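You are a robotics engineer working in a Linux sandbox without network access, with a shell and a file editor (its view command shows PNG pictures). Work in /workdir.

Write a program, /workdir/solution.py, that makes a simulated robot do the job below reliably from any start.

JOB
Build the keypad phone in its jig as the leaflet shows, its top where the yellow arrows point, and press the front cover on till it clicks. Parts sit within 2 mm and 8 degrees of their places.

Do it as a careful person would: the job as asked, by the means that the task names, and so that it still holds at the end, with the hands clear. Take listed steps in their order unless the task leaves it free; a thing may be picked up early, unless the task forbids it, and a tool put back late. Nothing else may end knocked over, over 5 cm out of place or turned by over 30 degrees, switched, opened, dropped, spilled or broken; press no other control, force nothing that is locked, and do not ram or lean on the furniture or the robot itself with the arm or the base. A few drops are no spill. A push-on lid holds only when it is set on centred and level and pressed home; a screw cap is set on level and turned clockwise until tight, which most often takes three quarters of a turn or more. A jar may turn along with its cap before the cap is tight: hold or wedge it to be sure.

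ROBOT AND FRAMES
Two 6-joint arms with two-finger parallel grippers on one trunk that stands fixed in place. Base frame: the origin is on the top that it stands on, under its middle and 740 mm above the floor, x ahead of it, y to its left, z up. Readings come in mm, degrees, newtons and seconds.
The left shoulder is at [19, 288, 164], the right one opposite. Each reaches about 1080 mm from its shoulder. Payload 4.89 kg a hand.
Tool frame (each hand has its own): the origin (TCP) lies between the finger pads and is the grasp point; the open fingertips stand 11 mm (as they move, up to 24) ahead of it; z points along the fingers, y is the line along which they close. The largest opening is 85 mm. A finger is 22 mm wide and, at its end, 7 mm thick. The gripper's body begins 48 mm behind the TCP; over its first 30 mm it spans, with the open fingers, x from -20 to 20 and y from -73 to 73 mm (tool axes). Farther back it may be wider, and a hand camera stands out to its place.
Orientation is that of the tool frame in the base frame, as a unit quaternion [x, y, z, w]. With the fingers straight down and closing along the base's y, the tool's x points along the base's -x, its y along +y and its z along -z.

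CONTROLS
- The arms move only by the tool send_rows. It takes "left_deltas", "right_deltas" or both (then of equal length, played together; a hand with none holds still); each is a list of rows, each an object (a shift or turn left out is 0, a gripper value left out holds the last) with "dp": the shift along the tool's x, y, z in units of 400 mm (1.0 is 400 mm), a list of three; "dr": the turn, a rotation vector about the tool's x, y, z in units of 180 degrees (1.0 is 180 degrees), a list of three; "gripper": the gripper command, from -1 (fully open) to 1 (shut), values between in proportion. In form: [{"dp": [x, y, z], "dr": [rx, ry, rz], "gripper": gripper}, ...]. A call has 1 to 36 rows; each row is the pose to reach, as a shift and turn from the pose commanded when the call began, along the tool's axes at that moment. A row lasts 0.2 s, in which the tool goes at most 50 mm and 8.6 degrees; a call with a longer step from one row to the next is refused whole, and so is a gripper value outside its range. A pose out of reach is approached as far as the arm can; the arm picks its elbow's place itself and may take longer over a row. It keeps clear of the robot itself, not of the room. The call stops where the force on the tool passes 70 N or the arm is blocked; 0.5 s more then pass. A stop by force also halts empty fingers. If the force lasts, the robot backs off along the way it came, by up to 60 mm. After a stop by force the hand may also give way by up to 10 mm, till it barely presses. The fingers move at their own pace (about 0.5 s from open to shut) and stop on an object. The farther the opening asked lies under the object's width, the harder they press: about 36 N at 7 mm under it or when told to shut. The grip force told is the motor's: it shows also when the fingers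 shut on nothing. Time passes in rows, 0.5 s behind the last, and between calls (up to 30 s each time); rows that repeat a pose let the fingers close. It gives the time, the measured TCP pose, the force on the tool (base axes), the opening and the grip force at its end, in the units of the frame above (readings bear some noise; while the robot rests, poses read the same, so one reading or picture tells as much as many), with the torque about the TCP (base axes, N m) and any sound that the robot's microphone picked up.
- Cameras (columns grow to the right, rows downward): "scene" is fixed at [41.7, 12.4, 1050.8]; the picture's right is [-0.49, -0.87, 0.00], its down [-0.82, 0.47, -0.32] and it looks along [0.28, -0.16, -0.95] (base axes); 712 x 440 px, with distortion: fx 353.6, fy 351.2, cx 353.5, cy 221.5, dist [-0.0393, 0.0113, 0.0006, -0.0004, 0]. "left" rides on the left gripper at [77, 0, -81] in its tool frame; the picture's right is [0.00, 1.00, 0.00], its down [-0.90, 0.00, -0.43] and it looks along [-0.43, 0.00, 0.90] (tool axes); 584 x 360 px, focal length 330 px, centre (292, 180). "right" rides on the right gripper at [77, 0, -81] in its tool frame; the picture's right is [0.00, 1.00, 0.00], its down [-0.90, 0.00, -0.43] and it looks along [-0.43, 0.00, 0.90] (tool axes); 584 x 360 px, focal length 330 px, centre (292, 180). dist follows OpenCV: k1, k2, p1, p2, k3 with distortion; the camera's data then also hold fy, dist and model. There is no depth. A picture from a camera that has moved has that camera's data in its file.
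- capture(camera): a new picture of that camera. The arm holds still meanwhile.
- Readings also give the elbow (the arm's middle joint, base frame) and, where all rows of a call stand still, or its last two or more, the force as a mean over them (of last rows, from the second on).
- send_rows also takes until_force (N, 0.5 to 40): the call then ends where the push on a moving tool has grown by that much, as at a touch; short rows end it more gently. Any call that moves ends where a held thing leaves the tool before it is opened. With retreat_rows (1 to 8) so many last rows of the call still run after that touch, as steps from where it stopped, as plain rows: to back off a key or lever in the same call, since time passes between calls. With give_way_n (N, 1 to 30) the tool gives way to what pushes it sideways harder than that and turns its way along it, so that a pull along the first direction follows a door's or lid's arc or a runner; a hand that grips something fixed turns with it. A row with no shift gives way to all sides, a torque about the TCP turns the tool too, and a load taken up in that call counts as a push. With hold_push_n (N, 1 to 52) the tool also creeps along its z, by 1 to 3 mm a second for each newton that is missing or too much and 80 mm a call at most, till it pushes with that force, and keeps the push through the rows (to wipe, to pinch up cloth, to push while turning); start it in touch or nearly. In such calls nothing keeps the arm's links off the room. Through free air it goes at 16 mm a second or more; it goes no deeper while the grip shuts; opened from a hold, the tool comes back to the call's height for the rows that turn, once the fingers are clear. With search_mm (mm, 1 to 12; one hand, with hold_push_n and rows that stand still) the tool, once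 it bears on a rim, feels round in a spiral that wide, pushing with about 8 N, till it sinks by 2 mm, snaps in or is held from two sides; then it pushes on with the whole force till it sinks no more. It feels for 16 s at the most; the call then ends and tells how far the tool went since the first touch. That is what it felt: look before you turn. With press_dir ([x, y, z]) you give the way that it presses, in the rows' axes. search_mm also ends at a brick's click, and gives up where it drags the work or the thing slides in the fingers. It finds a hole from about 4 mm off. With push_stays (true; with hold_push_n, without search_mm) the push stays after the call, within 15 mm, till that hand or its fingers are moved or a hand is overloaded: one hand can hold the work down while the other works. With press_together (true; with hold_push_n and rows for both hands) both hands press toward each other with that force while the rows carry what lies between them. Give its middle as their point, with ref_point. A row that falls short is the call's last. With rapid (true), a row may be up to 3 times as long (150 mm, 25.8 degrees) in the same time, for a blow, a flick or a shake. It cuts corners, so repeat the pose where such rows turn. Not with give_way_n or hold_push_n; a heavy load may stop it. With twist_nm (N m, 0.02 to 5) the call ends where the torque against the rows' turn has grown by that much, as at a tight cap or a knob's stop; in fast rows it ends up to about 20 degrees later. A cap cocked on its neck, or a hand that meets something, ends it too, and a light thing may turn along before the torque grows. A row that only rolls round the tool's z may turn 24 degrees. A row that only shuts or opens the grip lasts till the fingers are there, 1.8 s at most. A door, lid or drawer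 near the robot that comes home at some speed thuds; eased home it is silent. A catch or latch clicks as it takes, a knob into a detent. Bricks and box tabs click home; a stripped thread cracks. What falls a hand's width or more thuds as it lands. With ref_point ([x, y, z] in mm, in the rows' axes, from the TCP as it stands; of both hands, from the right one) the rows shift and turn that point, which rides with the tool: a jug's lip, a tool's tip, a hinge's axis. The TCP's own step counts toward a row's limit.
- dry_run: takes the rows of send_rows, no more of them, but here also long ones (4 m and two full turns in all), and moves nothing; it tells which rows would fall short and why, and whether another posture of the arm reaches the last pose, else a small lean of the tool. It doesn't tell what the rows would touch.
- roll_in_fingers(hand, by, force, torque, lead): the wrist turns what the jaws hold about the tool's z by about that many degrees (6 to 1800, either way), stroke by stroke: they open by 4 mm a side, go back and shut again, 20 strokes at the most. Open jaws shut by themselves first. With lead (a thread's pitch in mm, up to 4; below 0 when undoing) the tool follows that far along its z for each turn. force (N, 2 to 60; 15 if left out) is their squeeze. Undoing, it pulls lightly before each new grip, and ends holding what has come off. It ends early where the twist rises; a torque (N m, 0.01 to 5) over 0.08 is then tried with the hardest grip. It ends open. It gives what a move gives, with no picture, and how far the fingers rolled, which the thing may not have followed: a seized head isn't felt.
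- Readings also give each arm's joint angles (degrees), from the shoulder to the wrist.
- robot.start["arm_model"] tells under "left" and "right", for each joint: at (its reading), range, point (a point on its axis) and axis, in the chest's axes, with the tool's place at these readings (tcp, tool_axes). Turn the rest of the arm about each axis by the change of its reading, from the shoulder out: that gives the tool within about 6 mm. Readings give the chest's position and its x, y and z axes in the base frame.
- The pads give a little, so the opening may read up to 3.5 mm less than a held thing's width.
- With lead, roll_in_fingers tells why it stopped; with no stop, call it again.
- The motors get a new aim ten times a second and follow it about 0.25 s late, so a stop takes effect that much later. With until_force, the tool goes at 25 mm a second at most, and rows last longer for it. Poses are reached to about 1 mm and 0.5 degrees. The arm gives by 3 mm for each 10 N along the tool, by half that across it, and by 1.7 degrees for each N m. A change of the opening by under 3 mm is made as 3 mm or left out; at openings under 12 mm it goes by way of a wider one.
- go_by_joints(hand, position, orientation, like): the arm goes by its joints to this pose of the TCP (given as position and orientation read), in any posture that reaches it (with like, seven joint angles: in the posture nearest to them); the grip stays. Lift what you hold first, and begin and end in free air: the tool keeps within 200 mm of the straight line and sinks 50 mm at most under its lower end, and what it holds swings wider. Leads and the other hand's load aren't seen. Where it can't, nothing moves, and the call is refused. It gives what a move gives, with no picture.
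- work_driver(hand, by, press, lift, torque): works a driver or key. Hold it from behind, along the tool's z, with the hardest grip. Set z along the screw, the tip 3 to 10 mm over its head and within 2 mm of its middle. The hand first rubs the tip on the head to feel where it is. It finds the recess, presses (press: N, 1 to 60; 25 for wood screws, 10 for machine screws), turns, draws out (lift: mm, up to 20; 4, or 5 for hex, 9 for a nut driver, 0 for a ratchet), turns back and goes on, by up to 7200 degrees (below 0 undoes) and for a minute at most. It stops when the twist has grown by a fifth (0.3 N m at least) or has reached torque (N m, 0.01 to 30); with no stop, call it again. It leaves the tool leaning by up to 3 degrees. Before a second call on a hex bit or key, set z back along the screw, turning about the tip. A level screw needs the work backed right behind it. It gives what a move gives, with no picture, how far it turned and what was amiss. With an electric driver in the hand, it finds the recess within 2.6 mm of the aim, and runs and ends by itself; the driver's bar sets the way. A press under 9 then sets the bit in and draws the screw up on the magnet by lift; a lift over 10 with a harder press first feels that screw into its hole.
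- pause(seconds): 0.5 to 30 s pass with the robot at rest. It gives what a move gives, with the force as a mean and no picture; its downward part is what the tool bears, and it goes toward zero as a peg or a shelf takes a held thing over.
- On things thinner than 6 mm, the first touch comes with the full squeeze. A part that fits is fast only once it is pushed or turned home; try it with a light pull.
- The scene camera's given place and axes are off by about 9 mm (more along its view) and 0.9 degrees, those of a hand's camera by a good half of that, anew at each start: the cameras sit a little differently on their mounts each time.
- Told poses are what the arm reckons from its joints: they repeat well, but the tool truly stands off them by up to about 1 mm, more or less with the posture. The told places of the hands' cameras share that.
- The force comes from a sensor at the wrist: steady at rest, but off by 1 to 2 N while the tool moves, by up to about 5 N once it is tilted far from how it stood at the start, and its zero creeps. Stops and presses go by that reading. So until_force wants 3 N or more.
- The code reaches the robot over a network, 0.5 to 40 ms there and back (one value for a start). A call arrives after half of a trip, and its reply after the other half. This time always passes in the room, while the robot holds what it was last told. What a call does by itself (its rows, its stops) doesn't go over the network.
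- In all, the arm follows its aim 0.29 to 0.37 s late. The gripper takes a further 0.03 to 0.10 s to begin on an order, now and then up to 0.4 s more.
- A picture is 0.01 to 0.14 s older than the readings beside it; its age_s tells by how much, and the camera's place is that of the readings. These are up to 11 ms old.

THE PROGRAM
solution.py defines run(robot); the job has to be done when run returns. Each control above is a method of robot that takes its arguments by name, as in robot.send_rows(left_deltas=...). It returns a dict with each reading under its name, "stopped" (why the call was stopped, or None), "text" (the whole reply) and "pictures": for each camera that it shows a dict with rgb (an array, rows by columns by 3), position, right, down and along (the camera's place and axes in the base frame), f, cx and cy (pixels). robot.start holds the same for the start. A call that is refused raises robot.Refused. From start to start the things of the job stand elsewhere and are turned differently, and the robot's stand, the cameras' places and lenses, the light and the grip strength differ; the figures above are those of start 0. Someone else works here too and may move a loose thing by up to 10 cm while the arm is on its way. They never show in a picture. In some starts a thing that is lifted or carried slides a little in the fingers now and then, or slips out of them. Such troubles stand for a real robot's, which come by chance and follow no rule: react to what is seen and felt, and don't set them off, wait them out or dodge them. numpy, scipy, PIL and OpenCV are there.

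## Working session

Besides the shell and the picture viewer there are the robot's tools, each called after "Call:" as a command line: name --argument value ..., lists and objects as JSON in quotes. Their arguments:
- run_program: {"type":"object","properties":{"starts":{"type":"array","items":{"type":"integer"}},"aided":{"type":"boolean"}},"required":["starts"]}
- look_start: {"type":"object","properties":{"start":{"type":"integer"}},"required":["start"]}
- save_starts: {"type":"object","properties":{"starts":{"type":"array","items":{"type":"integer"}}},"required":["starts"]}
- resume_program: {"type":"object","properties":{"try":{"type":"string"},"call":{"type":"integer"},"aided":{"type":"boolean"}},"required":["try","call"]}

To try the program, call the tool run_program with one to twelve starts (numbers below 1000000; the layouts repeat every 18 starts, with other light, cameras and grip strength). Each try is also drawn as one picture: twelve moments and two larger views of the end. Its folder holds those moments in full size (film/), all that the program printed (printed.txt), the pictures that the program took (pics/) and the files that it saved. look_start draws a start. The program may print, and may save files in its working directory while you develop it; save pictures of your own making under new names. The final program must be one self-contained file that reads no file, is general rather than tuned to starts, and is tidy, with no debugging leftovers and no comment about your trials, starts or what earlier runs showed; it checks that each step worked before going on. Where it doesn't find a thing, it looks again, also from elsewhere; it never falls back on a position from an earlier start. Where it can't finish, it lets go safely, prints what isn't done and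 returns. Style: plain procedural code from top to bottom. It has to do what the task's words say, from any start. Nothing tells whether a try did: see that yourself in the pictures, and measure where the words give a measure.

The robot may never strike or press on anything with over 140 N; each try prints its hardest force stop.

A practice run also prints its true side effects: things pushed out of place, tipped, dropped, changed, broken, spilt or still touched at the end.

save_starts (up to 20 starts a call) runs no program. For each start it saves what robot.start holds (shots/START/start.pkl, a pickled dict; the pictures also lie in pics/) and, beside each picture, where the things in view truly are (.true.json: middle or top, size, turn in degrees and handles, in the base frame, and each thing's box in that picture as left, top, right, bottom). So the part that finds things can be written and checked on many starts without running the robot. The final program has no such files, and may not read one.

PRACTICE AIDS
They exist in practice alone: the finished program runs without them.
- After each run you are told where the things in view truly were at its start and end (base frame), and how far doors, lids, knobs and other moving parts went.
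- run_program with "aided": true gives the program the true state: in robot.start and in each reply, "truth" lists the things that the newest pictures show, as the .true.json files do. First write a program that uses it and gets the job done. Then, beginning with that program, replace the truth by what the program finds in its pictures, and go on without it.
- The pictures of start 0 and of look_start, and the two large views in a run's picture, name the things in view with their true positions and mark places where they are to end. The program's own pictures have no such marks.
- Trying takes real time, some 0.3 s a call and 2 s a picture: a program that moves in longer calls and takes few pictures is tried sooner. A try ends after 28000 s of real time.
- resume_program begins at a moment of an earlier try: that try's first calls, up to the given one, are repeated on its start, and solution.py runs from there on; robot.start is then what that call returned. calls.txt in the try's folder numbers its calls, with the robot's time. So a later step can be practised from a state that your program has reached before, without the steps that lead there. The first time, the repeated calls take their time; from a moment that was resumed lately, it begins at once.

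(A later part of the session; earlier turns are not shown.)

```bash
cd /workdir && ls . src dev runs && wc -l src/*.py && cat src/a_head.py src/b_models.py
```

```text
.:
dev
pics
runs
shots
solution.py
src
start0

dev:
ba.py
baL.py
cal0L.npy
cal0R.npy
dbg.py
e1.py
e2.py
e3.py
e4.py
e5.py
geo.py
lib0.py
meas.py
mk.sh
mont.py
or1.py
or2.py
t.py
t2.py
t3.py
t4.py
t5.py
t6.py
tl.py
x1.py
x2.py

runs:
002_start1
003_start0
004_start0
005_start0
006_start0
007_start0
008_start9
009_start9
010_start0
010_start11
010_start17
010_start3
010_start6
010_start9
011_start0

src:
a_head.py
b_models.py
c_see.py
d_move.py
e_setup.py
f_find.py
g_handle.py
h_job.py
   52 src/a_head.py
  136 src/b_models.py
  217 src/c_see.py
   88 src/d_move.py
   88 src/e_setup.py
   90 src/f_find.py
  107 src/g_handle.py
   83 src/h_job.py
  861 total
"""Builds the keypad phone in its jig and presses the front cover on.

Lengths are in mm, angles in degrees, poses are 4 x 4 matrices. A part's own frame has
its origin in the middle of its foot, x toward the phone's top, y to the left and z up.
"""
import cv2
import numpy as np
from scipy.optimize import least_squares
from scipy.spatial.transform import Rotation


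# ---------------------------------------------------------------- poses

def frame(x=0.0, y=0.0, z=0.0, yaw=0.0):
    return nudge(np.eye(4), [x, y, z, 0, 0, yaw])


def nudge(pose, step):
    """The pose after a shift and a turn (rotation vector) along its own axes."""
    change = np.eye(4)
    change[:3, :3] = Rotation.from_rotvec(step[3:], degrees=True).as_matrix()
    change[:3, 3] = step[:3]
    return pose @ change


def step_between(a, b):
    """The step that nudges pose a into pose b."""
    change = np.linalg.inv(a) @ b
    return np.r_[change[:3, 3], Rotation.from_matrix(change[:3, :3]).as_rotvec(degrees=True)]


def shifted(pose, x=0.0, y=0.0, z=0.0):
    """The pose moved along the base's axes."""
    return frame(x, y, z) @ pose


def transform(pose, points):
    return np.asarray(points, float) @ pose[:3, :3].T + pose[:3, 3]


def yaw_of(pose):
    return np.degrees(np.arctan2(pose[1, 0], pose[0, 0]))


def tilt_of(pose):
    return np.degrees(np.arccos(min(abs(pose[2, 2]), 1.0)))


def wrap(angle, period=360.0):
    return (angle + period / 2) % period - period / 2


# ---------------------------------------------------------------- what the things look like

def rect(x, y, length, width, z, colour, corner=0.5):
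    """A patch of one colour on a thing; the colour None makes it a window."""
    outline = np.array([[1, 1], [-1, 1], [-1, -1], [1, -1]]) * [length / 2, width / 2] + [x, y]
    return outline, z, colour, corner


def disc(x, y, diameter, z, colour):
    angles = np.radians(np.arange(0, 360, 22.5))
    return np.c_[np.cos(angles), np.sin(angles)] * diameter * 0.51 + [x, y], z, colour, 0.0


def arrow(y, z, colour):
    half = np.array([[19.6, 9.3], [19.6, 3.2], [-45.3, 3.2]])
    return np.vstack([[[48.3, 0]], half, half[::-1] * [1, -1]]) + [0, y], z, colour, 1.2


def log_colour(rgb):
    return np.log(np.asarray(rgb, np.float32) + 15)


def make_model(patches, outlined=True, solid=None):
    """Paints the patches over each other and samples their edges and their colours.

    An edge's normal points away from its inner colour. Its contrast is zero where it
    borders on whatever lies behind the thing. A solid is a box that may hide edges.
    """
    low, high = patches[0][0].min(0), patches[0][0].max(0)
    origin, scale = low - 3, 10
    colours = list(dict.fromkeys([None] + [patch[2] for patch in patches]))
    painting = np.zeros(((high - low + 6) * scale).astype(int)[::-1], np.uint8)
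    heights = np.zeros(painting.shape, np.float32)
    for outline, z, colour, _ in patches:
        corners = [np.round((outline - origin) * scale).astype(np.int32)]
        cv2.fillPoly(painting, corners, colours.index(colour))
        cv2.fillPoly(heights, corners, z)

    edges = []
    for outline, z, colour, corner in patches if outlined else patches[1:]:
        for a, b in zip(outline, np.roll(outline, -1, 0)):
            along = (b - a) / np.linalg.norm(b - a)
            length = np.linalg.norm(b - a) - 2 * corner
            count = max(1, round(1.3 * np.sqrt(length)))
            for t in corner + (np.arange(count) + 0.5) / count * length:
                point, normal = a + t * along, np.array([along[1], -along[0]])
                cells = np.round((point + np.outer([-0.4, 0.4], normal) - origin) * scale).astype(int)
                inner, outer = painting[cells[:, 1], cells[:, 0]].tolist()
                if colours[inner] != colour:
                    continue
                if not inner:
                    inner, outer, normal = outer, inner, -normal
                contrast = log_colour(colours[outer or inner]) - log_colour(colours[inner])
                if not outer or np.linalg.norm(contrast) > 0.2:
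                    edges.append([*point, z, *normal, 0, *contrast, inner * 16 + outer if outer else 0])
    edges = np.array(edges)
    kinds, counts = np.unique(edges[:, 9], return_inverse=True, return_counts=True)[1:]

    spots = []
    for index, colour in enumerate(colours):
        depth = cv2.distanceTransform(((painting == index) & (heights > 0)).astype(np.uint8), cv2.DIST_L2, 5)
        if depth.any():
            rows, columns = np.nonzero(depth >= min(0.7 * depth.max(), (1.2 if colour else 4) * scale))
            chosen = np.linspace(0, len(rows) - 1, 24 if index < 2 else 9).astype(int)
            rows, columns = rows[chosen], columns[chosen]
            places = np.c_[np.c_[columns, rows] / scale + origin, heights[rows, columns]]
            spots.append({"colour": log_colour(colour or colours[1]), "window": not colour, "places": places})
    return {"points": edges[:, :3], "normals": edges[:, 3:6], "contrast": edges[:, 6:9].astype(np.float32),
            "kinds": kinds, "weights": 1 / (counts[kinds] * len(counts)), "spots": spots,
            "size": high - low, "level": float(np.median(edges[:, 2])), "solid": solid}


BLACK, WHITE, GOLD, TEAL = (32, 33, 35), (224, 228, 234), (228, 192, 105), (56, 142, 152)
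GREEN, ORANGE, PALE, GREY = (55, 133, 76), (205, 104, 34), (190, 192, 197), (120, 122, 126)
YELLOW = (215, 170, 25)
BLOCK_TOP = 21.5

JIG = make_model([rect(0, 0, 180, 113, 8.5, (80, 80, 83)), arrow(44, 8.5, YELLOW), arrow(-44, 8.5, YELLOW)]
                 + [disc(x, y, 7.3, 8.7, PALE) for x in (-82, 82) for y in (-49, 49)], False, (136, 62, BLOCK_TOP + 2))
MODELS = {
    "rear shell": make_model([
        rect(0, 0, 126, 54, 3.5, TEAL, 9), rect(-13.6, 0, 30.2, 20.7, 1.6, PALE), disc(28.2, 10, 11.4, 1.6, BLACK),
        rect(30.2, -13, 5.7, 5.7, 1.6, BLACK), rect(53.1, 8, 5.8, 7.6, 1.6, PALE), rect(51.2, -9, 8.3, 4.7, 1.6, GREEN),
        rect(-53.5, 10, 5.7, 6.9, 1.6, PALE), rect(-51.6, -12, 4.6, 9.4, 1.6, ORANGE)]),
    "battery": make_model([
        rect(0, 0, 50, 34, 5, PALE, 2), rect(23, 0, 4, 34, 5, BLACK),
        rect(22.9, -6.7, 3, 2.4, 5, GOLD), rect(22.9, -10.8, 3, 2.4, 5, GOLD)]),
    "loudspeaker": make_model([disc(0, 0, 18, 5, BLACK), disc(0, 0, 10.3, 5, GREY), disc(0, 0, 4.75, 5, BLACK)]),
    "camera": make_model([rect(0, 0, 10, 10, 5, BLACK, 1), disc(0, 0, 7.8, 5, (181, 156, 99)), disc(0, 0, 5.25, 5, (49, 54, 74))]),
    "torch": make_model([
        rect(0, 0, 9, 12, 5, WHITE, 1), rect(-2.3, 2, 2.5, 1.8, 5, GOLD), rect(-2.3, -2, 2.5, 1.8, 5, GOLD),
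        rect(3.8, 0, 1.4, 5.6, 5, (219, 198, 83))]),
    "headphone socket": make_model([rect(0, 0, 14, 8, 5, GREEN, 1), rect(-4.2, 2, 2.7, 2, 5, GOLD), rect(-4.2, -2, 2.7, 2, 5, GOLD)]),
    "charging socket": make_model([rect(0, 0, 9, 11, 5, GREY, 1), rect(2.7, 2, 2.6, 1.8, 5, GOLD), rect(2.7, -2, 2.6, 1.8, 5, GOLD)]),
    "motor": make_model([rect(0, 0, 7, 15, 5, ORANGE, 1), rect(0, 0, 3.8, 6, 5, GREY)]),
    "main board": make_model([rect(0, 0, 120, 49, 1.2, (50, 100, 75), 7)] + [
        disc(x, y, 5, 1.2, (248, 225, 140)) for x in (-10.5, -26.5, -34.5, -42.5, -50.5) for y in (-11.7, 0, 11.7)]),
    "display": make_model([rect(0, 0, 46, 38, 4, WHITE, 1.5), rect(3, 0, 37.3, 35, 4, (35, 42, 65)), rect(-19.5, 0, 4.3, 19.6, 4, (200, 120, 60))]),
    "earpiece": make_model([rect(0, 0, 7, 14, 4, PALE, 2), rect(0, 0, 3.4, 9.7, 4, BLACK, 1)]),
    "call key strip": make_model([
        rect(0, 0, 9.8, 34.4, 6, (70, 72, 76)), rect(0, 11.7, 9.8, 11, 6, (50, 160, 75)), rect(0, -11.7, 9.8, 11, 6, (205, 50, 45))]),
    "keypad": make_model(
        [rect(0, 0, 30.6, 34.4, 6, (45, 45, 48), 1), rect(-13.6, 11.7, 1.2, 2.4, 6, (44, 44, 47)), rect(-10.9, 11.7, 2.5, 2.5, 6, PALE)]
        + [rect(x, y, 4.6, 3.4, 6, PALE, 1) for x in (-12, -4, 4, 12) for y in (-11.7, 0, 11.7) if (x, y) != (-12, 11.7)]),
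    "front cover": make_model([
        rect(0, 0, 126, 54, 10.3, TEAL, 9), rect(54, 0, 1.6, 11.7, 10.3, (32, 68, 73)), rect(26.1, 0, 35.6, 33.6, 10.3, None, 1),
        rect(-10.6, 0, 12, 36.8, 10.3, None, 1), rect(-38.5, 0, 34, 37, 10.3, None, 1)]),
}


def part(rests_on, seat, height, grip_yaw, grip_at=(0, 0), depth=2.0, alike=360):
    """Where a part goes and how it is held: the jaws close along its y (grip_yaw 0) or its x (90),
    depth below its top. It looks the same after a turn by alike."""
    return {"rests_on": rests_on, "seat": frame(*seat), "height": height, "grip_yaw": grip_yaw,
            "grip_at": grip_at, "depth": depth, "alike": alike}


# In the leaflet's order.
PARTS = {
    "rear shell": part("jig", (0, 0, BLOCK_TOP), 4.6, 0, depth=3.6),
    "battery": part("rear shell", (-13.6, 0, 1.6), 5, 90, depth=2.5),
    "loudspeaker": part("rear shell", (28.2, 10, 1.6), 5, 0, alike=1),
    "camera": part("rear shell", (30.2, -13, 1.6), 5, 90, alike=90),
    "torch": part("rear shell", (53.1, 8, 1.6), 5, 90, (0, -3)),
    "headphone socket": part("rear shell", (51.2, -9, 1.6), 5, 90, (0, -2)),
    "charging socket": part("rear shell", (-53.5, 10, 1.6), 5, 90),
    "motor": part("rear shell", (-51.6, -12, 1.6), 5, 90, alike=180),
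    "main board": part("rear shell", (0, 0, 7.3), 1.2, 0, depth=3.0),
    "display": part("main board", (23.3, 0, 1.2), 4, 0),
    "earpiece": part("main board", (54.3, 0, 1.2), 4, 0, (4.5, 0), alike=180),
    "call key strip": part("main board", (-10.5, 0, 1.2), 6, 0, (-2, 0), depth=3.0),
    "keypad": part("main board", (-38.5, 0, 1.2), 6, 0, (-5, 0), depth=3.0),
    "front cover": part("rear shell", (0, 0, 3.5), 10.3, 0, depth=6.0),
}
```

```bash
cd /workdir && cat src/c_see.py src/d_move.py
```

```text
# ---------------------------------------------------------------- seeing

# A hand's pose is its tool frame turned upright: z back along the fingers, x away from the camera.
UPRIGHT_TOOL = np.diag([-1.0, 1.0, -1.0, 1.0])
TOLD_MOUNT = UPRIGHT_TOOL @ nudge(frame(76.9, 0.1, -81.4, 90), [0, 0, 0, -25.45, 0, 0])
FLAT, LEVEL, FREE = [9, 9, 0, 0, 0, 9], [9, 9, 9, 0, 0, 9], [9, 9, 9, 3, 3, 9]
mounts = {}


def tip_length(opening):
    """How far the fingertips stand ahead of the TCP; they swing on an arc."""
    return np.sqrt(57.0 ** 2 - (opening / 2 - 5.5) ** 2) - 32.6


def make_view(hand, picture, position, opening):
    """A white-balanced picture with the hand's pose and a mask of the pixels that the fingers leave free."""
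    pose = frame(*position)
    axes = np.array([picture["right"], picture["down"], picture["along"]]).T
    pose[:3, :3] = Rotation.from_matrix(axes @ TOLD_MOUNT[:3, :3].T).as_matrix()
    rgb = np.asarray(picture["rgb"], np.float32)
    logs = log_colour(cv2.resize(rgb, None, fx=0.2, fy=0.2, interpolation=cv2.INTER_AREA)).reshape(-1, 3)
    hues = logs - logs.mean(1, keepdims=True)
    cast = np.median(hues[np.argsort(np.linalg.norm(hues, axis=1))[:len(hues) // 3]], axis=0)
    view = {"hand": hand, "pose": pose, "rgb": (rgb + 15) * np.exp(-cast) - 14, "f": picture["f"],
            "centre": np.array([picture["cx"], picture["cy"]]) - 0.5}
    free = np.ones(rgb.shape[:2], np.uint8)
    tip, gap = tip_length(opening), opening / 2
    section = [(gap, -tip), (gap + 7, -tip), (gap + 15, 20 - tip), (gap + 15, 50 - tip), (gap, 50 - tip)]
    for side in (-1, 1):
        finger = [(x, side * y, z) for x in (-11, 11) for y, z in section]
        pixels = project(view, transform(pose, finger))
        cv2.fillConvexPoly(free, cv2.convexHull(np.round(pixels).astype(np.int32)), 0)
    view["free"] = cv2.erode(free, np.ones((5, 5), np.uint8), borderValue=0)
    return view


def camera_of(view):
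    return view["pose"] @ mounts.get(view["hand"], TOLD_MOUNT)


def project(view, points):
    camera = camera_of(view)
    local = (points - camera[:3, 3]) @ camera[:3, :3]
    return local[..., :2] / np.maximum(local[..., 2:], 1.0) * view["f"] + view["centre"]


def sample(image, pixels, mode=cv2.INTER_LINEAR):
    return cv2.remap(image, np.asarray(pixels, np.float32), None, mode)


def footprint(view, z):
    """Where the picture's corners lie on the level z."""
    camera = camera_of(view)
    corners = np.array([[1, 1], [1, -1], [-1, -1], [-1, 1]]) * view["centre"] / view["f"]
    rays = np.c_[corners, np.ones(4)] @ camera[:3, :3].T
    return (camera[:3, 3] + rays * (z - camera[2, 3]) / np.minimum(rays[:, 2:], -0.4))[:, :2]


def likeness(logs, spot, gain=-0.1, leeway=0.6):
    """How well log colours match a model's spot: strict about hue, lenient about saturation and brightness."""
    difference = logs - spot["colour"]
    brightness = difference @ np.full(3, 1 / 3, np.float32)
    tint = spot["colour"] - spot["colour"].mean()
    saturation = np.linalg.norm(tint) + 1e-6
    paler = (difference @ (tint / saturation)) ** 2
    hue = np.einsum("...k,...k", difference, difference) - 3 * brightness ** 2 - paler
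    match = np.exp(-0.5 * (hue / (0.1 + 0.06 * saturation) ** 2 + paler / (0.1 + 0.4 * saturation) ** 2
                           + ((brightness - gain) / leeway) ** 2))
    return 1 - match if spot["window"] else match


def search(view, model, foot, centre=None, radius=0.0, yaws=None, count=1):
    """The best level poses of a model in a view, found on a plan of the view at the model's height."""
    z, extent = foot + model["level"], np.linalg.norm(model["size"]) / 2
    cell = float(np.clip(extent / 35, 0.6, 1.5))
    corners = footprint(view, z)
    low, high = corners.min(0), corners.max(0)
    if centre is not None:
        low, high = np.maximum(low, centre[:2] - radius), np.minimum(high, centre[:2] + radius)
    if (high - low).min() < 2 * cell:
        return []
    if yaws is None:
        yaws = np.linspace(0, 360, max(24, round(2.2 * extent / cell)), endpoint=False)
    pad = int(extent / cell) + 2
    nx, ny = ((high - low) / cell).astype(int)
    xs, ys = (low[i] + cell * np.arange(-pad, n + pad) for i, n in enumerate((nx, ny)))
    pixels = project(view, np.dstack([*np.meshgrid(xs, ys), np.full((len(ys), len(xs)), z)]))
    blur = 0.35 * cell * view["f"] / (camera_of(view)[2, 3] - z)
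    logs = log_colour(sample(cv2.GaussianBlur(view["rgb"], (0, 0), blur), pixels))
    box = np.ones((3, 3), np.uint8)
    hidden = cv2.erode(sample(view["free"], pixels, cv2.INTER_NEAREST), box) == 0
    gx, gy = (cv2.Sobel(logs, cv2.CV_32F, d, 1 - d, scale=0.25) for d in (1, 0))
    xx, xy, yy = (np.einsum("ijk,ijk->ij", a, b) for a, b in ((gx, gx), (gx, gy), (gy, gy)))

    answers = {}
    for kind in range(model["kinds"].max() + 1):
        contrast = model["contrast"][model["kinds"] == kind][0]
        size = np.linalg.norm(contrast)
        power = np.maximum(xx + yy, max(0.3 * size, 0.12) ** 2)
        if size:
            ax, ay = (g @ (contrast / size) / np.sqrt(power) for g in (gx, gy))
        for way in range(16):
            c, s = float(np.cos(way * np.pi / 8)), float(np.sin(way * np.pi / 8))
            answer = np.maximum(c * ax + s * ay, 0) if size else (c * c * xx + 2 * c * s * xy + s * s * yy) / power
            answers[kind, way] = cv2.dilate(np.where(hidden, np.float32(0.3), answer * answer), box)
    colours = [np.where(hidden, 0.3, likeness(logs, spot)).astype(np.float32) for spot in model["spots"]]

    best, best_yaw = np.zeros((ny, nx), np.float32), np.zeros((ny, nx), np.float32)
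    for yaw in yaws:
        turn = frame(yaw=yaw)
        ways = np.round((np.degrees(np.arctan2(*model["normals"][:, 1::-1].T)) + yaw) / 22.5).astype(int) % 16
        terms = [(answers[kind, way], 0.5 * weight) for kind, way, weight in zip(model["kinds"], ways, model["weights"])]
        for image, spot in zip(colours, model["spots"]):
            terms += [(image, 0.5 / len(colours) / len(spot["places"]))] * len(spot["places"])
        places = np.vstack([model["points"]] + [spot["places"] for spot in model["spots"]])
        score = np.zeros((ny, nx), np.float32)
        for (image, weight), (i, j) in zip(terms, np.round(transform(turn, places)[:, :2] / cell).astype(int) + pad):
            cv2.scaleAdd(image[j:j + ny, i:i + nx], weight, score, dst=score)
        best_yaw[score > best] = yaw
        best = np.maximum(best, score)

    poses = []
    for _ in range(count):
        j, i = np.unravel_index(best.argmax(), best.shape)
        if best[j, i] > 0.4:
            poses.append(frame(low[0] + i * cell, low[1] + j * cell, foot, best_yaw[j, i]))
        cv2.circle(best, (int(i), int(j)), int(model["size"].min() / cell), 0, -1)
    return poses


def in_sight(view, model, pose, points):
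    """Which of the model's points are in the picture and hidden by neither the fingers nor its solid."""
    seen = sample(view["free"], project(view, transform(pose, points))[None], cv2.INTER_NEAREST)[0] > 0
    if model["solid"]:
        length, width, height = model["solid"]
        bounds = np.array([[-length / 2, -width / 2, 0], [length / 2, width / 2, height]])
        eye = transform(np.linalg.inv(pose), camera_of(view)[:3, 3])
        crossings = (bounds[:, None] - points) / (eye - points + 1e-9)
        seen &= np.maximum(crossings.min(0).max(1), 0) >= crossings.max(0).min(1)
    return seen


def find_edges(view, model, pose, reach):
    """Looks for each of the model's edges within reach (pixels) across its expected place."""
    points, normals = transform(pose, model["points"]), model["normals"] @ pose[:3, :3].T
    size = np.linalg.norm(model["contrast"], axis=1)
    to_eye = camera_of(view)[:3, 3] - points
    wall_shows = (normals * to_eye).sum(1) > 0.06 * to_eye[:, 2]
    seen = in_sight(view, model, pose, model["points"]) & ~(wall_shows & (size == 0))
    pixels = project(view, points)
    along = project(view, points + 0.2 * np.cross(pose[:3, 2], normals)) - pixels
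    along /= np.linalg.norm(along, axis=1, keepdims=True) + 1e-9
    across = along[:, ::-1] * [-1, 1]
    offsets = np.arange(-reach - 1.5, reach + 1.6, 0.5)
    lines = pixels[:, None] + across[:, None] * offsets[:, None]
    profile = sum(sample(view["rgb"], lines + k * along[:, None], cv2.INTER_CUBIC) for k in (-0.7, 0, 0.7)).clip(0) / 3
    rise = profile[:, 4:] - profile[:, :-4]
    jump = log_colour(profile[:, 4:]) - log_colour(profile[:, :-4])
    strength = np.linalg.norm(jump, axis=2)
    expected = model["contrast"] / np.maximum(size, 1e-6)[:, None]
    agreement = np.where(size[:, None] > 0, (jump * expected[:, None]).sum(2) / (strength + 1e-6), 1.0)
    slope = np.linalg.norm(rise, axis=2) * (agreement > 0.5)
    offsets = offsets[2:-2]
    left, middle, right = slope[:, :-2], slope[:, 1:-1], slope[:, 2:]
    peaks = (middle >= left) & (middle > right) & (strength[:, 1:-1] > np.maximum(0.15 * size, 0.07)[:, None])
    merit = peaks * np.sqrt(middle) * np.exp(-(offsets[1:-1] / (reach + 0.5)) ** 2)
    rows, best = np.arange(len(points)), merit.argmax(1)
    left, middle, right = left[rows, best], middle[rows, best], right[rows, best]
    offset = offsets[best + 1] + 0.25 * (left - right) / np.minimum(left - 2 * middle + right, -1e-6)
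    found = seen & (merit[rows, best] > 0)
    return {"seen": seen, "found": found, "offset": offset, "points": model["points"][found],
            "pixels": (pixels + across * offset[:, None])[found], "across": across[found]}


def edge_misfit(views, edges, pose):
    return np.concatenate([((project(view, transform(pose, e["points"])) - e["pixels"]) * e["across"]).sum(1)
                           for view, e in zip(views, edges)])


def refine(views, model, pose, freedom=FLAT, reaches=(4, 2.5, 1.5)):
    """Fits the pose to the edges in the views; freedom is the leeway along and about its axes."""
    freedom = np.array(freedom, float)
    for reach in reaches:
        edges = [find_edges(view, model, pose, reach) for view in views]
        solution = least_squares(lambda x: np.r_[edge_misfit(views, edges, nudge(pose, x * freedom)), x],
                                 np.zeros(6), loss="cauchy", f_scale=reach / 3, max_nfev=12, xtol=1e-3, ftol=1e-3)
        pose = nudge(pose, solution.x * freedom)
    return pose


def quality(view, model, pose):
    """From 0 to 1: how well the view bears out the model's edges and colours at this pose."""
    edges = find_edges(view, model, pose, 1.5)
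    weights = model["weights"] * edges["seen"]
    hits = edges["found"] * np.exp(-(edges["offset"] / 1.3) ** 4)
    seen = []
    for spot in model["spots"]:
        places = spot["places"][in_sight(view, model, pose, spot["places"])]
        if len(places):
            seen.append((spot, log_colour(sample(view["rgb"], project(view, transform(pose, places))[None]))))
    gains = [np.median(logs - spot["colour"]) for spot, logs in seen if not spot["window"]]
    if len(gains) < 2:
        return 0.0
    gain = np.clip(np.mean(gains), -0.5, 0.3)
    matches = [likeness(logs, spot, gain, 0.4).mean() for spot, logs in seen]
    return float(weights @ hits / max(weights.sum(), 0.4) * np.sqrt(np.mean(matches) * min(matches) ** 0.5))


def sightings(view, model, foot, centre=None, radius=0.0, yaws=None, count=2):
    """The places in a view that look like the model, as (quality, pose), the best first."""
    hits = []
    for pose in search(view, model, foot, centre, radius, yaws, count):
        poses = [refine([view], model, pose @ frame(yaw=turn)) for turn in ((0, 180) if yaws is None else (0,))]
        hits.append(max(((quality(view, model, pose), pose) for pose in poses), key=lambda hit: hit[0]))
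    return sorted(hits, key=lambda hit: -hit[0])


# ---------------------------------------------------------------- moving

SIDE = {"left": 1, "right": -1}
readings = {}


class Trouble(Exception):
    """A step of the job could not be done."""


def hand_pose(hand):
    pose = frame(*readings[hand + "_position"])
    pose[:3, :3] = Rotation.from_quat(readings[hand + "_orientation"]).as_matrix()
    return pose @ UPRIGHT_TOOL


def arm_base(hand):
    return np.array(readings["arm_model"][hand]["point"][0][:2]) + np.array(readings["chest position"][:2])


def wrist_angle(hand, pose):
    """The arm's heading at this pose, and the hand's yaw measured from it."""
    out = pose[:2, 3] - arm_base(hand)
    heading = np.degrees(np.arctan2(out[1], out[0]) + SIDE[hand] * np.arcsin(133 / max(np.linalg.norm(out), 150)))
    return heading, wrap(yaw_of(pose) - heading)


def line(hand, start, goal, pace=45.0):
    """Poses one row apart from start to goal, turning the way round that the wrist allows."""
    turn = sum(wrist_angle(hand, goal)) - sum(wrist_angle(hand, start))
    rest = step_between(frame(yaw=turn) @ start, goal) * [0, 0, 0, 1, 1, 1]
    shift = goal[:3, 3] - start[:3, 3]
    count = int(max(np.linalg.norm(shift) / pace, (abs(turn) + np.linalg.norm(rest)) / 8)) + 1
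    poses = []
    for t in np.arange(1, count + 1) / count:
        poses.append(nudge(frame(yaw=turn * t) @ start, rest * t))
        poses[-1][:3, 3] = start[:3, 3] + shift * t
    return poses


def rows_for(hand, poses, opening=None):
    start = hand_pose(hand)
    steps = np.array([step_between(start, pose) for pose in poses]) * [-1, 1, -1, -1, 1, -1]
    for before, step in zip(steps, steps[1:]):
        if np.linalg.norm(step[3:] - before[3:]) > 180:
            step[3:] *= 1 - 360 / np.linalg.norm(step[3:])
    grip = {} if opening is None else {"gripper": float(np.clip(1 - opening / 42.5, -1, 1))}
    return [{"dp": (step[:3] / 400).tolist(), "dr": (step[3:] / 180).tolist(), **grip} for step in steps]


def move(robot, hand, *goals, pace=45.0, opening=None, hold=0, **options):
    """Moves through the goals in straight lines. Returns False if the move was stopped."""
    poses = [hand_pose(hand)]
    for goal in goals:
        poses += line(hand, poses[-1], goal, pace)
    poses = poses[1:] + [poses[-1]] * hold
    while poses:
        turns = np.cumsum(np.abs(wrap(np.diff([yaw_of(pose) for pose in [hand_pose(hand)] + poses]))))
        count = min(int((turns < 170).sum()), 36)
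        readings.update(robot.send_rows(**{hand + "_deltas": rows_for(hand, poses[:count], opening)}, **options))
        poses = poses[count:]
        if readings["stopped"] or (poses and np.linalg.norm(poses[0][:3, 3] - hand_pose(hand)[:3, 3]) > 49):
            return False
    return True


def reachable(robot, hand, *goals):
    """Whether the arm can go through the goals without meeting its limits or the robot itself."""
    poses = [hand_pose(hand)]
    for goal in goals:
        poses += line(hand, poses[-1], goal)[::-6][::-1]
    return not any("short" in key for key in robot.dry_run(**{hand + "_deltas": rows_for(hand, poses[1:])}))


def raised(hand, swing=0.0):
    """The arm's pose high over its base, swung toward the other arm by so many degrees."""
    return frame(*arm_base(hand), 680, -SIDE[hand] * swing) @ frame(305, -SIDE[hand] * 133)


def at_height(pose, z):
    return shifted(pose, z=z - pose[2, 3])


def take_view(robot, hand):
    picture = robot.capture(camera=hand)["pictures"][hand]
    return make_view(hand, picture, readings[hand + "_position"], readings[hand + "_opening"])
```

```bash
cd /workdir && cat src/e_setup.py src/f_find.py
```

```text
# ---------------------------------------------------------------- getting ready

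jig_poses = {}
working = {"hand": None}


def use_hand(robot, hand):
    """Brings this hand over the work and swings the other arm out of its way, high over the table."""
    other = "left" if hand == "right" else "right"
    if working["hand"] == hand:
        return
    arc = np.arange(0, 76, 15)
    if working["hand"] is None:
        done = all(move(robot, arm, at_height(hand_pose(arm), 430), raised(arm)) for arm in SIDE)
    else:
        done = (move(robot, other, at_height(hand_pose(other), 130), over_middle(other), raised(other))
                and move(robot, hand, *[raised(hand, swing) for swing in arc[::-1]]))
    if not (done and move(robot, other, *[raised(other, swing) for swing in arc])
            and move(robot, hand, over_middle(hand), opening=85)):
        raise Trouble("the arms could not change places")
    working["hand"] = hand


def over_middle(hand):
    return frame(300, SIDE[hand] * 60, 330)


def look_from(robot, hand, pose):
    """A view from this pose, or None if the arm can't get there."""
    way = at_height(hand_pose(hand), max(hand_pose(hand)[2, 3], 65)), pose
    if reachable(robot, hand, *way) and move(robot, hand, *way, opening=85, hold=2):
        return take_view(robot, hand)
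    return None


def find_jig(robot, hand):
    for x, y in ((200, -60), (320, -60), (250, 120), (250, -220)):
        view = look_from(robot, hand, frame(x, y, 240))
        for score, pose in sightings(view, JIG, 0) if view else []:
            if score > 0.4:
                return pose
    raise Trouble("the jig was not found")


def calibrate(robot, hand, jig):
    """Finds how the camera sits on the hand, and the jig's pose, from views of the jig and a touch on its block."""
    views, edges = [], []
    for turn in (0, 90, 180):
        for ahead, aside, z in ((20, -25, 140), (35, 20, 75), (-35, -15, 75)):
            view = look_from(robot, hand, jig @ frame(yaw=-SIDE[hand] * turn) @ frame(ahead, aside, z))
            hits = sightings(view, JIG, 0, jig[:3, 3], 35, yaw_of(jig) + np.arange(-3, 4, 1.5), 1) if view else []
            if hits:
                views.append(view)
                edges.append(find_edges(view, JIG, refine([view], JIG, hits[0][1], FREE), 1.5))
    if len(views) < 5:
        raise Trouble("the jig could not be seen from enough sides")

    def apply(x):
        mounts[hand] = shifted(nudge(TOLD_MOUNT, [0, 0, 0, *x[2:5]]), x[0], x[1])
        return nudge(jig, x[5:] * [1, 1, 1, 0.1, 0.1, 1])

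    x = np.zeros(11)
    for reach in (2.5, 1.5, 1.5):
        x = least_squares(lambda x: np.r_[edge_misfit(views, edges, apply(x)), 0.03 * x], x, loss="soft_l1", f_scale=0.3).x
        edges = [find_edges(view, JIG, apply(x), reach) for view in views]
    jig = apply(x)
    if np.median([quality(view, JIG, jig) for view in views]) < 0.4:
        raise Trouble("the views of the jig do not agree")

    opening = 30
    expected = frame(*jig[:2, 3], jig[2, 3] + BLOCK_TOP + tip_length(opening), yaw_of(jig))
    move(robot, hand, at_height(expected, 80), shifted(expected, z=14), opening=opening, hold=1)
    if move(robot, hand, shifted(expected, z=-14), pace=1.0, until_force=4):
        raise Trouble("the jig's block was not felt")
    error = hand_pose(hand)[2, 3] - expected[2, 3]
    mounts[hand] = shifted(mounts[hand], z=error)
    jig_poses[hand] = frame(*jig[:2, 3], jig[2, 3] + error, yaw_of(jig))
    move(robot, hand, at_height(expected, 80))


def survey(robot, hand, side):
    """Overlapping views of the table on one side (1: left, -1: right) of the jig."""
    jig = jig_poses[hand]
    spots = ((25, 130), (-105, 130), (-95, 230), (30, 230), (30, 330), (-70, 320))
    views = [look_from(robot, hand, frame(jig[0, 3] + x, jig[1, 3] + side * y, 105, side * 90)) for x, y in spots]
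    return [view for view in views if view]


# ---------------------------------------------------------------- finding parts

surveys = {"left": [], "right": []}
placed = {"jig": np.eye(4)}
PEDESTAL = 13.0


def seat_of(hand, name):
    return jig_poses[hand] @ placed[PARTS[name]["rests_on"]] @ PARTS[name]["seat"]


def turned_like(name, pose, yaw):
    """Of the poses that look the same as this one, the one nearest to the yaw."""
    return pose @ frame(yaw=yaw + wrap(yaw_of(pose) - yaw, PARTS[name]["alike"]) - yaw_of(pose))


def is_large(name):
    return MODELS[name]["size"].max() > 100


def examine(robot, hand, name, guess):
    """The part's pose from two close views around the guess, or None if it isn't there."""
    model, part = MODELS[name], PARTS[name]
    views, poses = [], []
    stands = [(turn, back, aside) for turn in (0, 180, 90, 270) for back in (0, 50) for aside in (35, -35)]
    for turn, back, aside in stands:
        middle = frame(*guess[:2, 3], max(guess[2, 3] + part["height"] + 45, 68), yaw_of(guess) + part["grip_yaw"] + turn)
        stand = middle @ frame(-back, aside)
        if views and np.linalg.norm((stand @ mounts[hand] - camera_of(views[0]))[:2, 3]) < 45:
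            continue
        view = look_from(robot, hand, stand)
        if view is None:
            continue
        hits = sightings(view, model, guess[2, 3], guess[:3, 3], 25)
        if not hits or hits[0][0] < 0.3:
            return None
        views.append(view)
        poses.append(hits[0][1])
        if len(views) == 2:
            break
    else:
        return None

    # The two sight lines to the part meet at its true height.
    centre = np.r_[np.average(model["points"], axis=0, weights=model["weights"])]
    points = [transform(pose, centre) for pose in poses]
    rays = [point - camera_of(view)[:3, 3] for point, view in zip(points, views)]
    rays = [ray / ray[2] for ray in rays]
    rise = (points[1] - points[0]) @ (rays[0] - rays[1]) / np.sum((rays[0] - rays[1]) ** 2)
    pose = refine(views, model, shifted(poses[0], *rays[0] * rise), FREE if is_large(name) else LEVEL, (6, 4, 2.5, 1.5))
    if np.mean([quality(view, model, pose) for view in views]) < 0.5 or not -2 < pose[2, 3] < 40:
        return None
    if tilt_of(pose) < 1.2:
        pose = frame(*pose[:3, 3], yaw_of(pose))
    return turned_like(name, pose, yaw_of(guess))


def guesses(name, hands):
    """Places in the surveys that may be the part, as (hand, pose), the most likely first."""
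    hits = []
    for hand in hands:
        for view in surveys[hand]:
            for score, pose in sightings(view, MODELS[name], 5 if name == "front cover" else PEDESTAL):
                if score > 0.8:
                    yield hand, pose
                elif score > 0.35:
                    hits.append((score, hand, pose))
    for _, hand, pose in sorted(hits, key=lambda hit: -hit[0]):
        yield hand, pose


def find(robot, name):
    """The part's pose as the working hand sees it. Surveys anew if the old surveys don't lead to it."""
    for afresh in range(3):
        hands = sorted(SIDE, key=lambda hand: hand != working["hand"])
        if afresh:
            hands = hands[afresh - 1:afresh]
            use_hand(robot, hands[0])
            surveys[hands[0]] = survey(robot, hands[0], -SIDE[hands[0]])
        tried = []
        for hand, guess in guesses(name, hands):
            if len(tried) < 4 and all(np.linalg.norm(guess[:2, 3] - place) > 12 for place in tried):
                tried.append(guess[:2, 3])
                use_hand(robot, hand)
                pose = examine(robot, hand, name, turned_like(name, guess, working["kit_yaw"]))
                if pose is not None:
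                    return pose
    raise Trouble(f"the {name} was not found")
```

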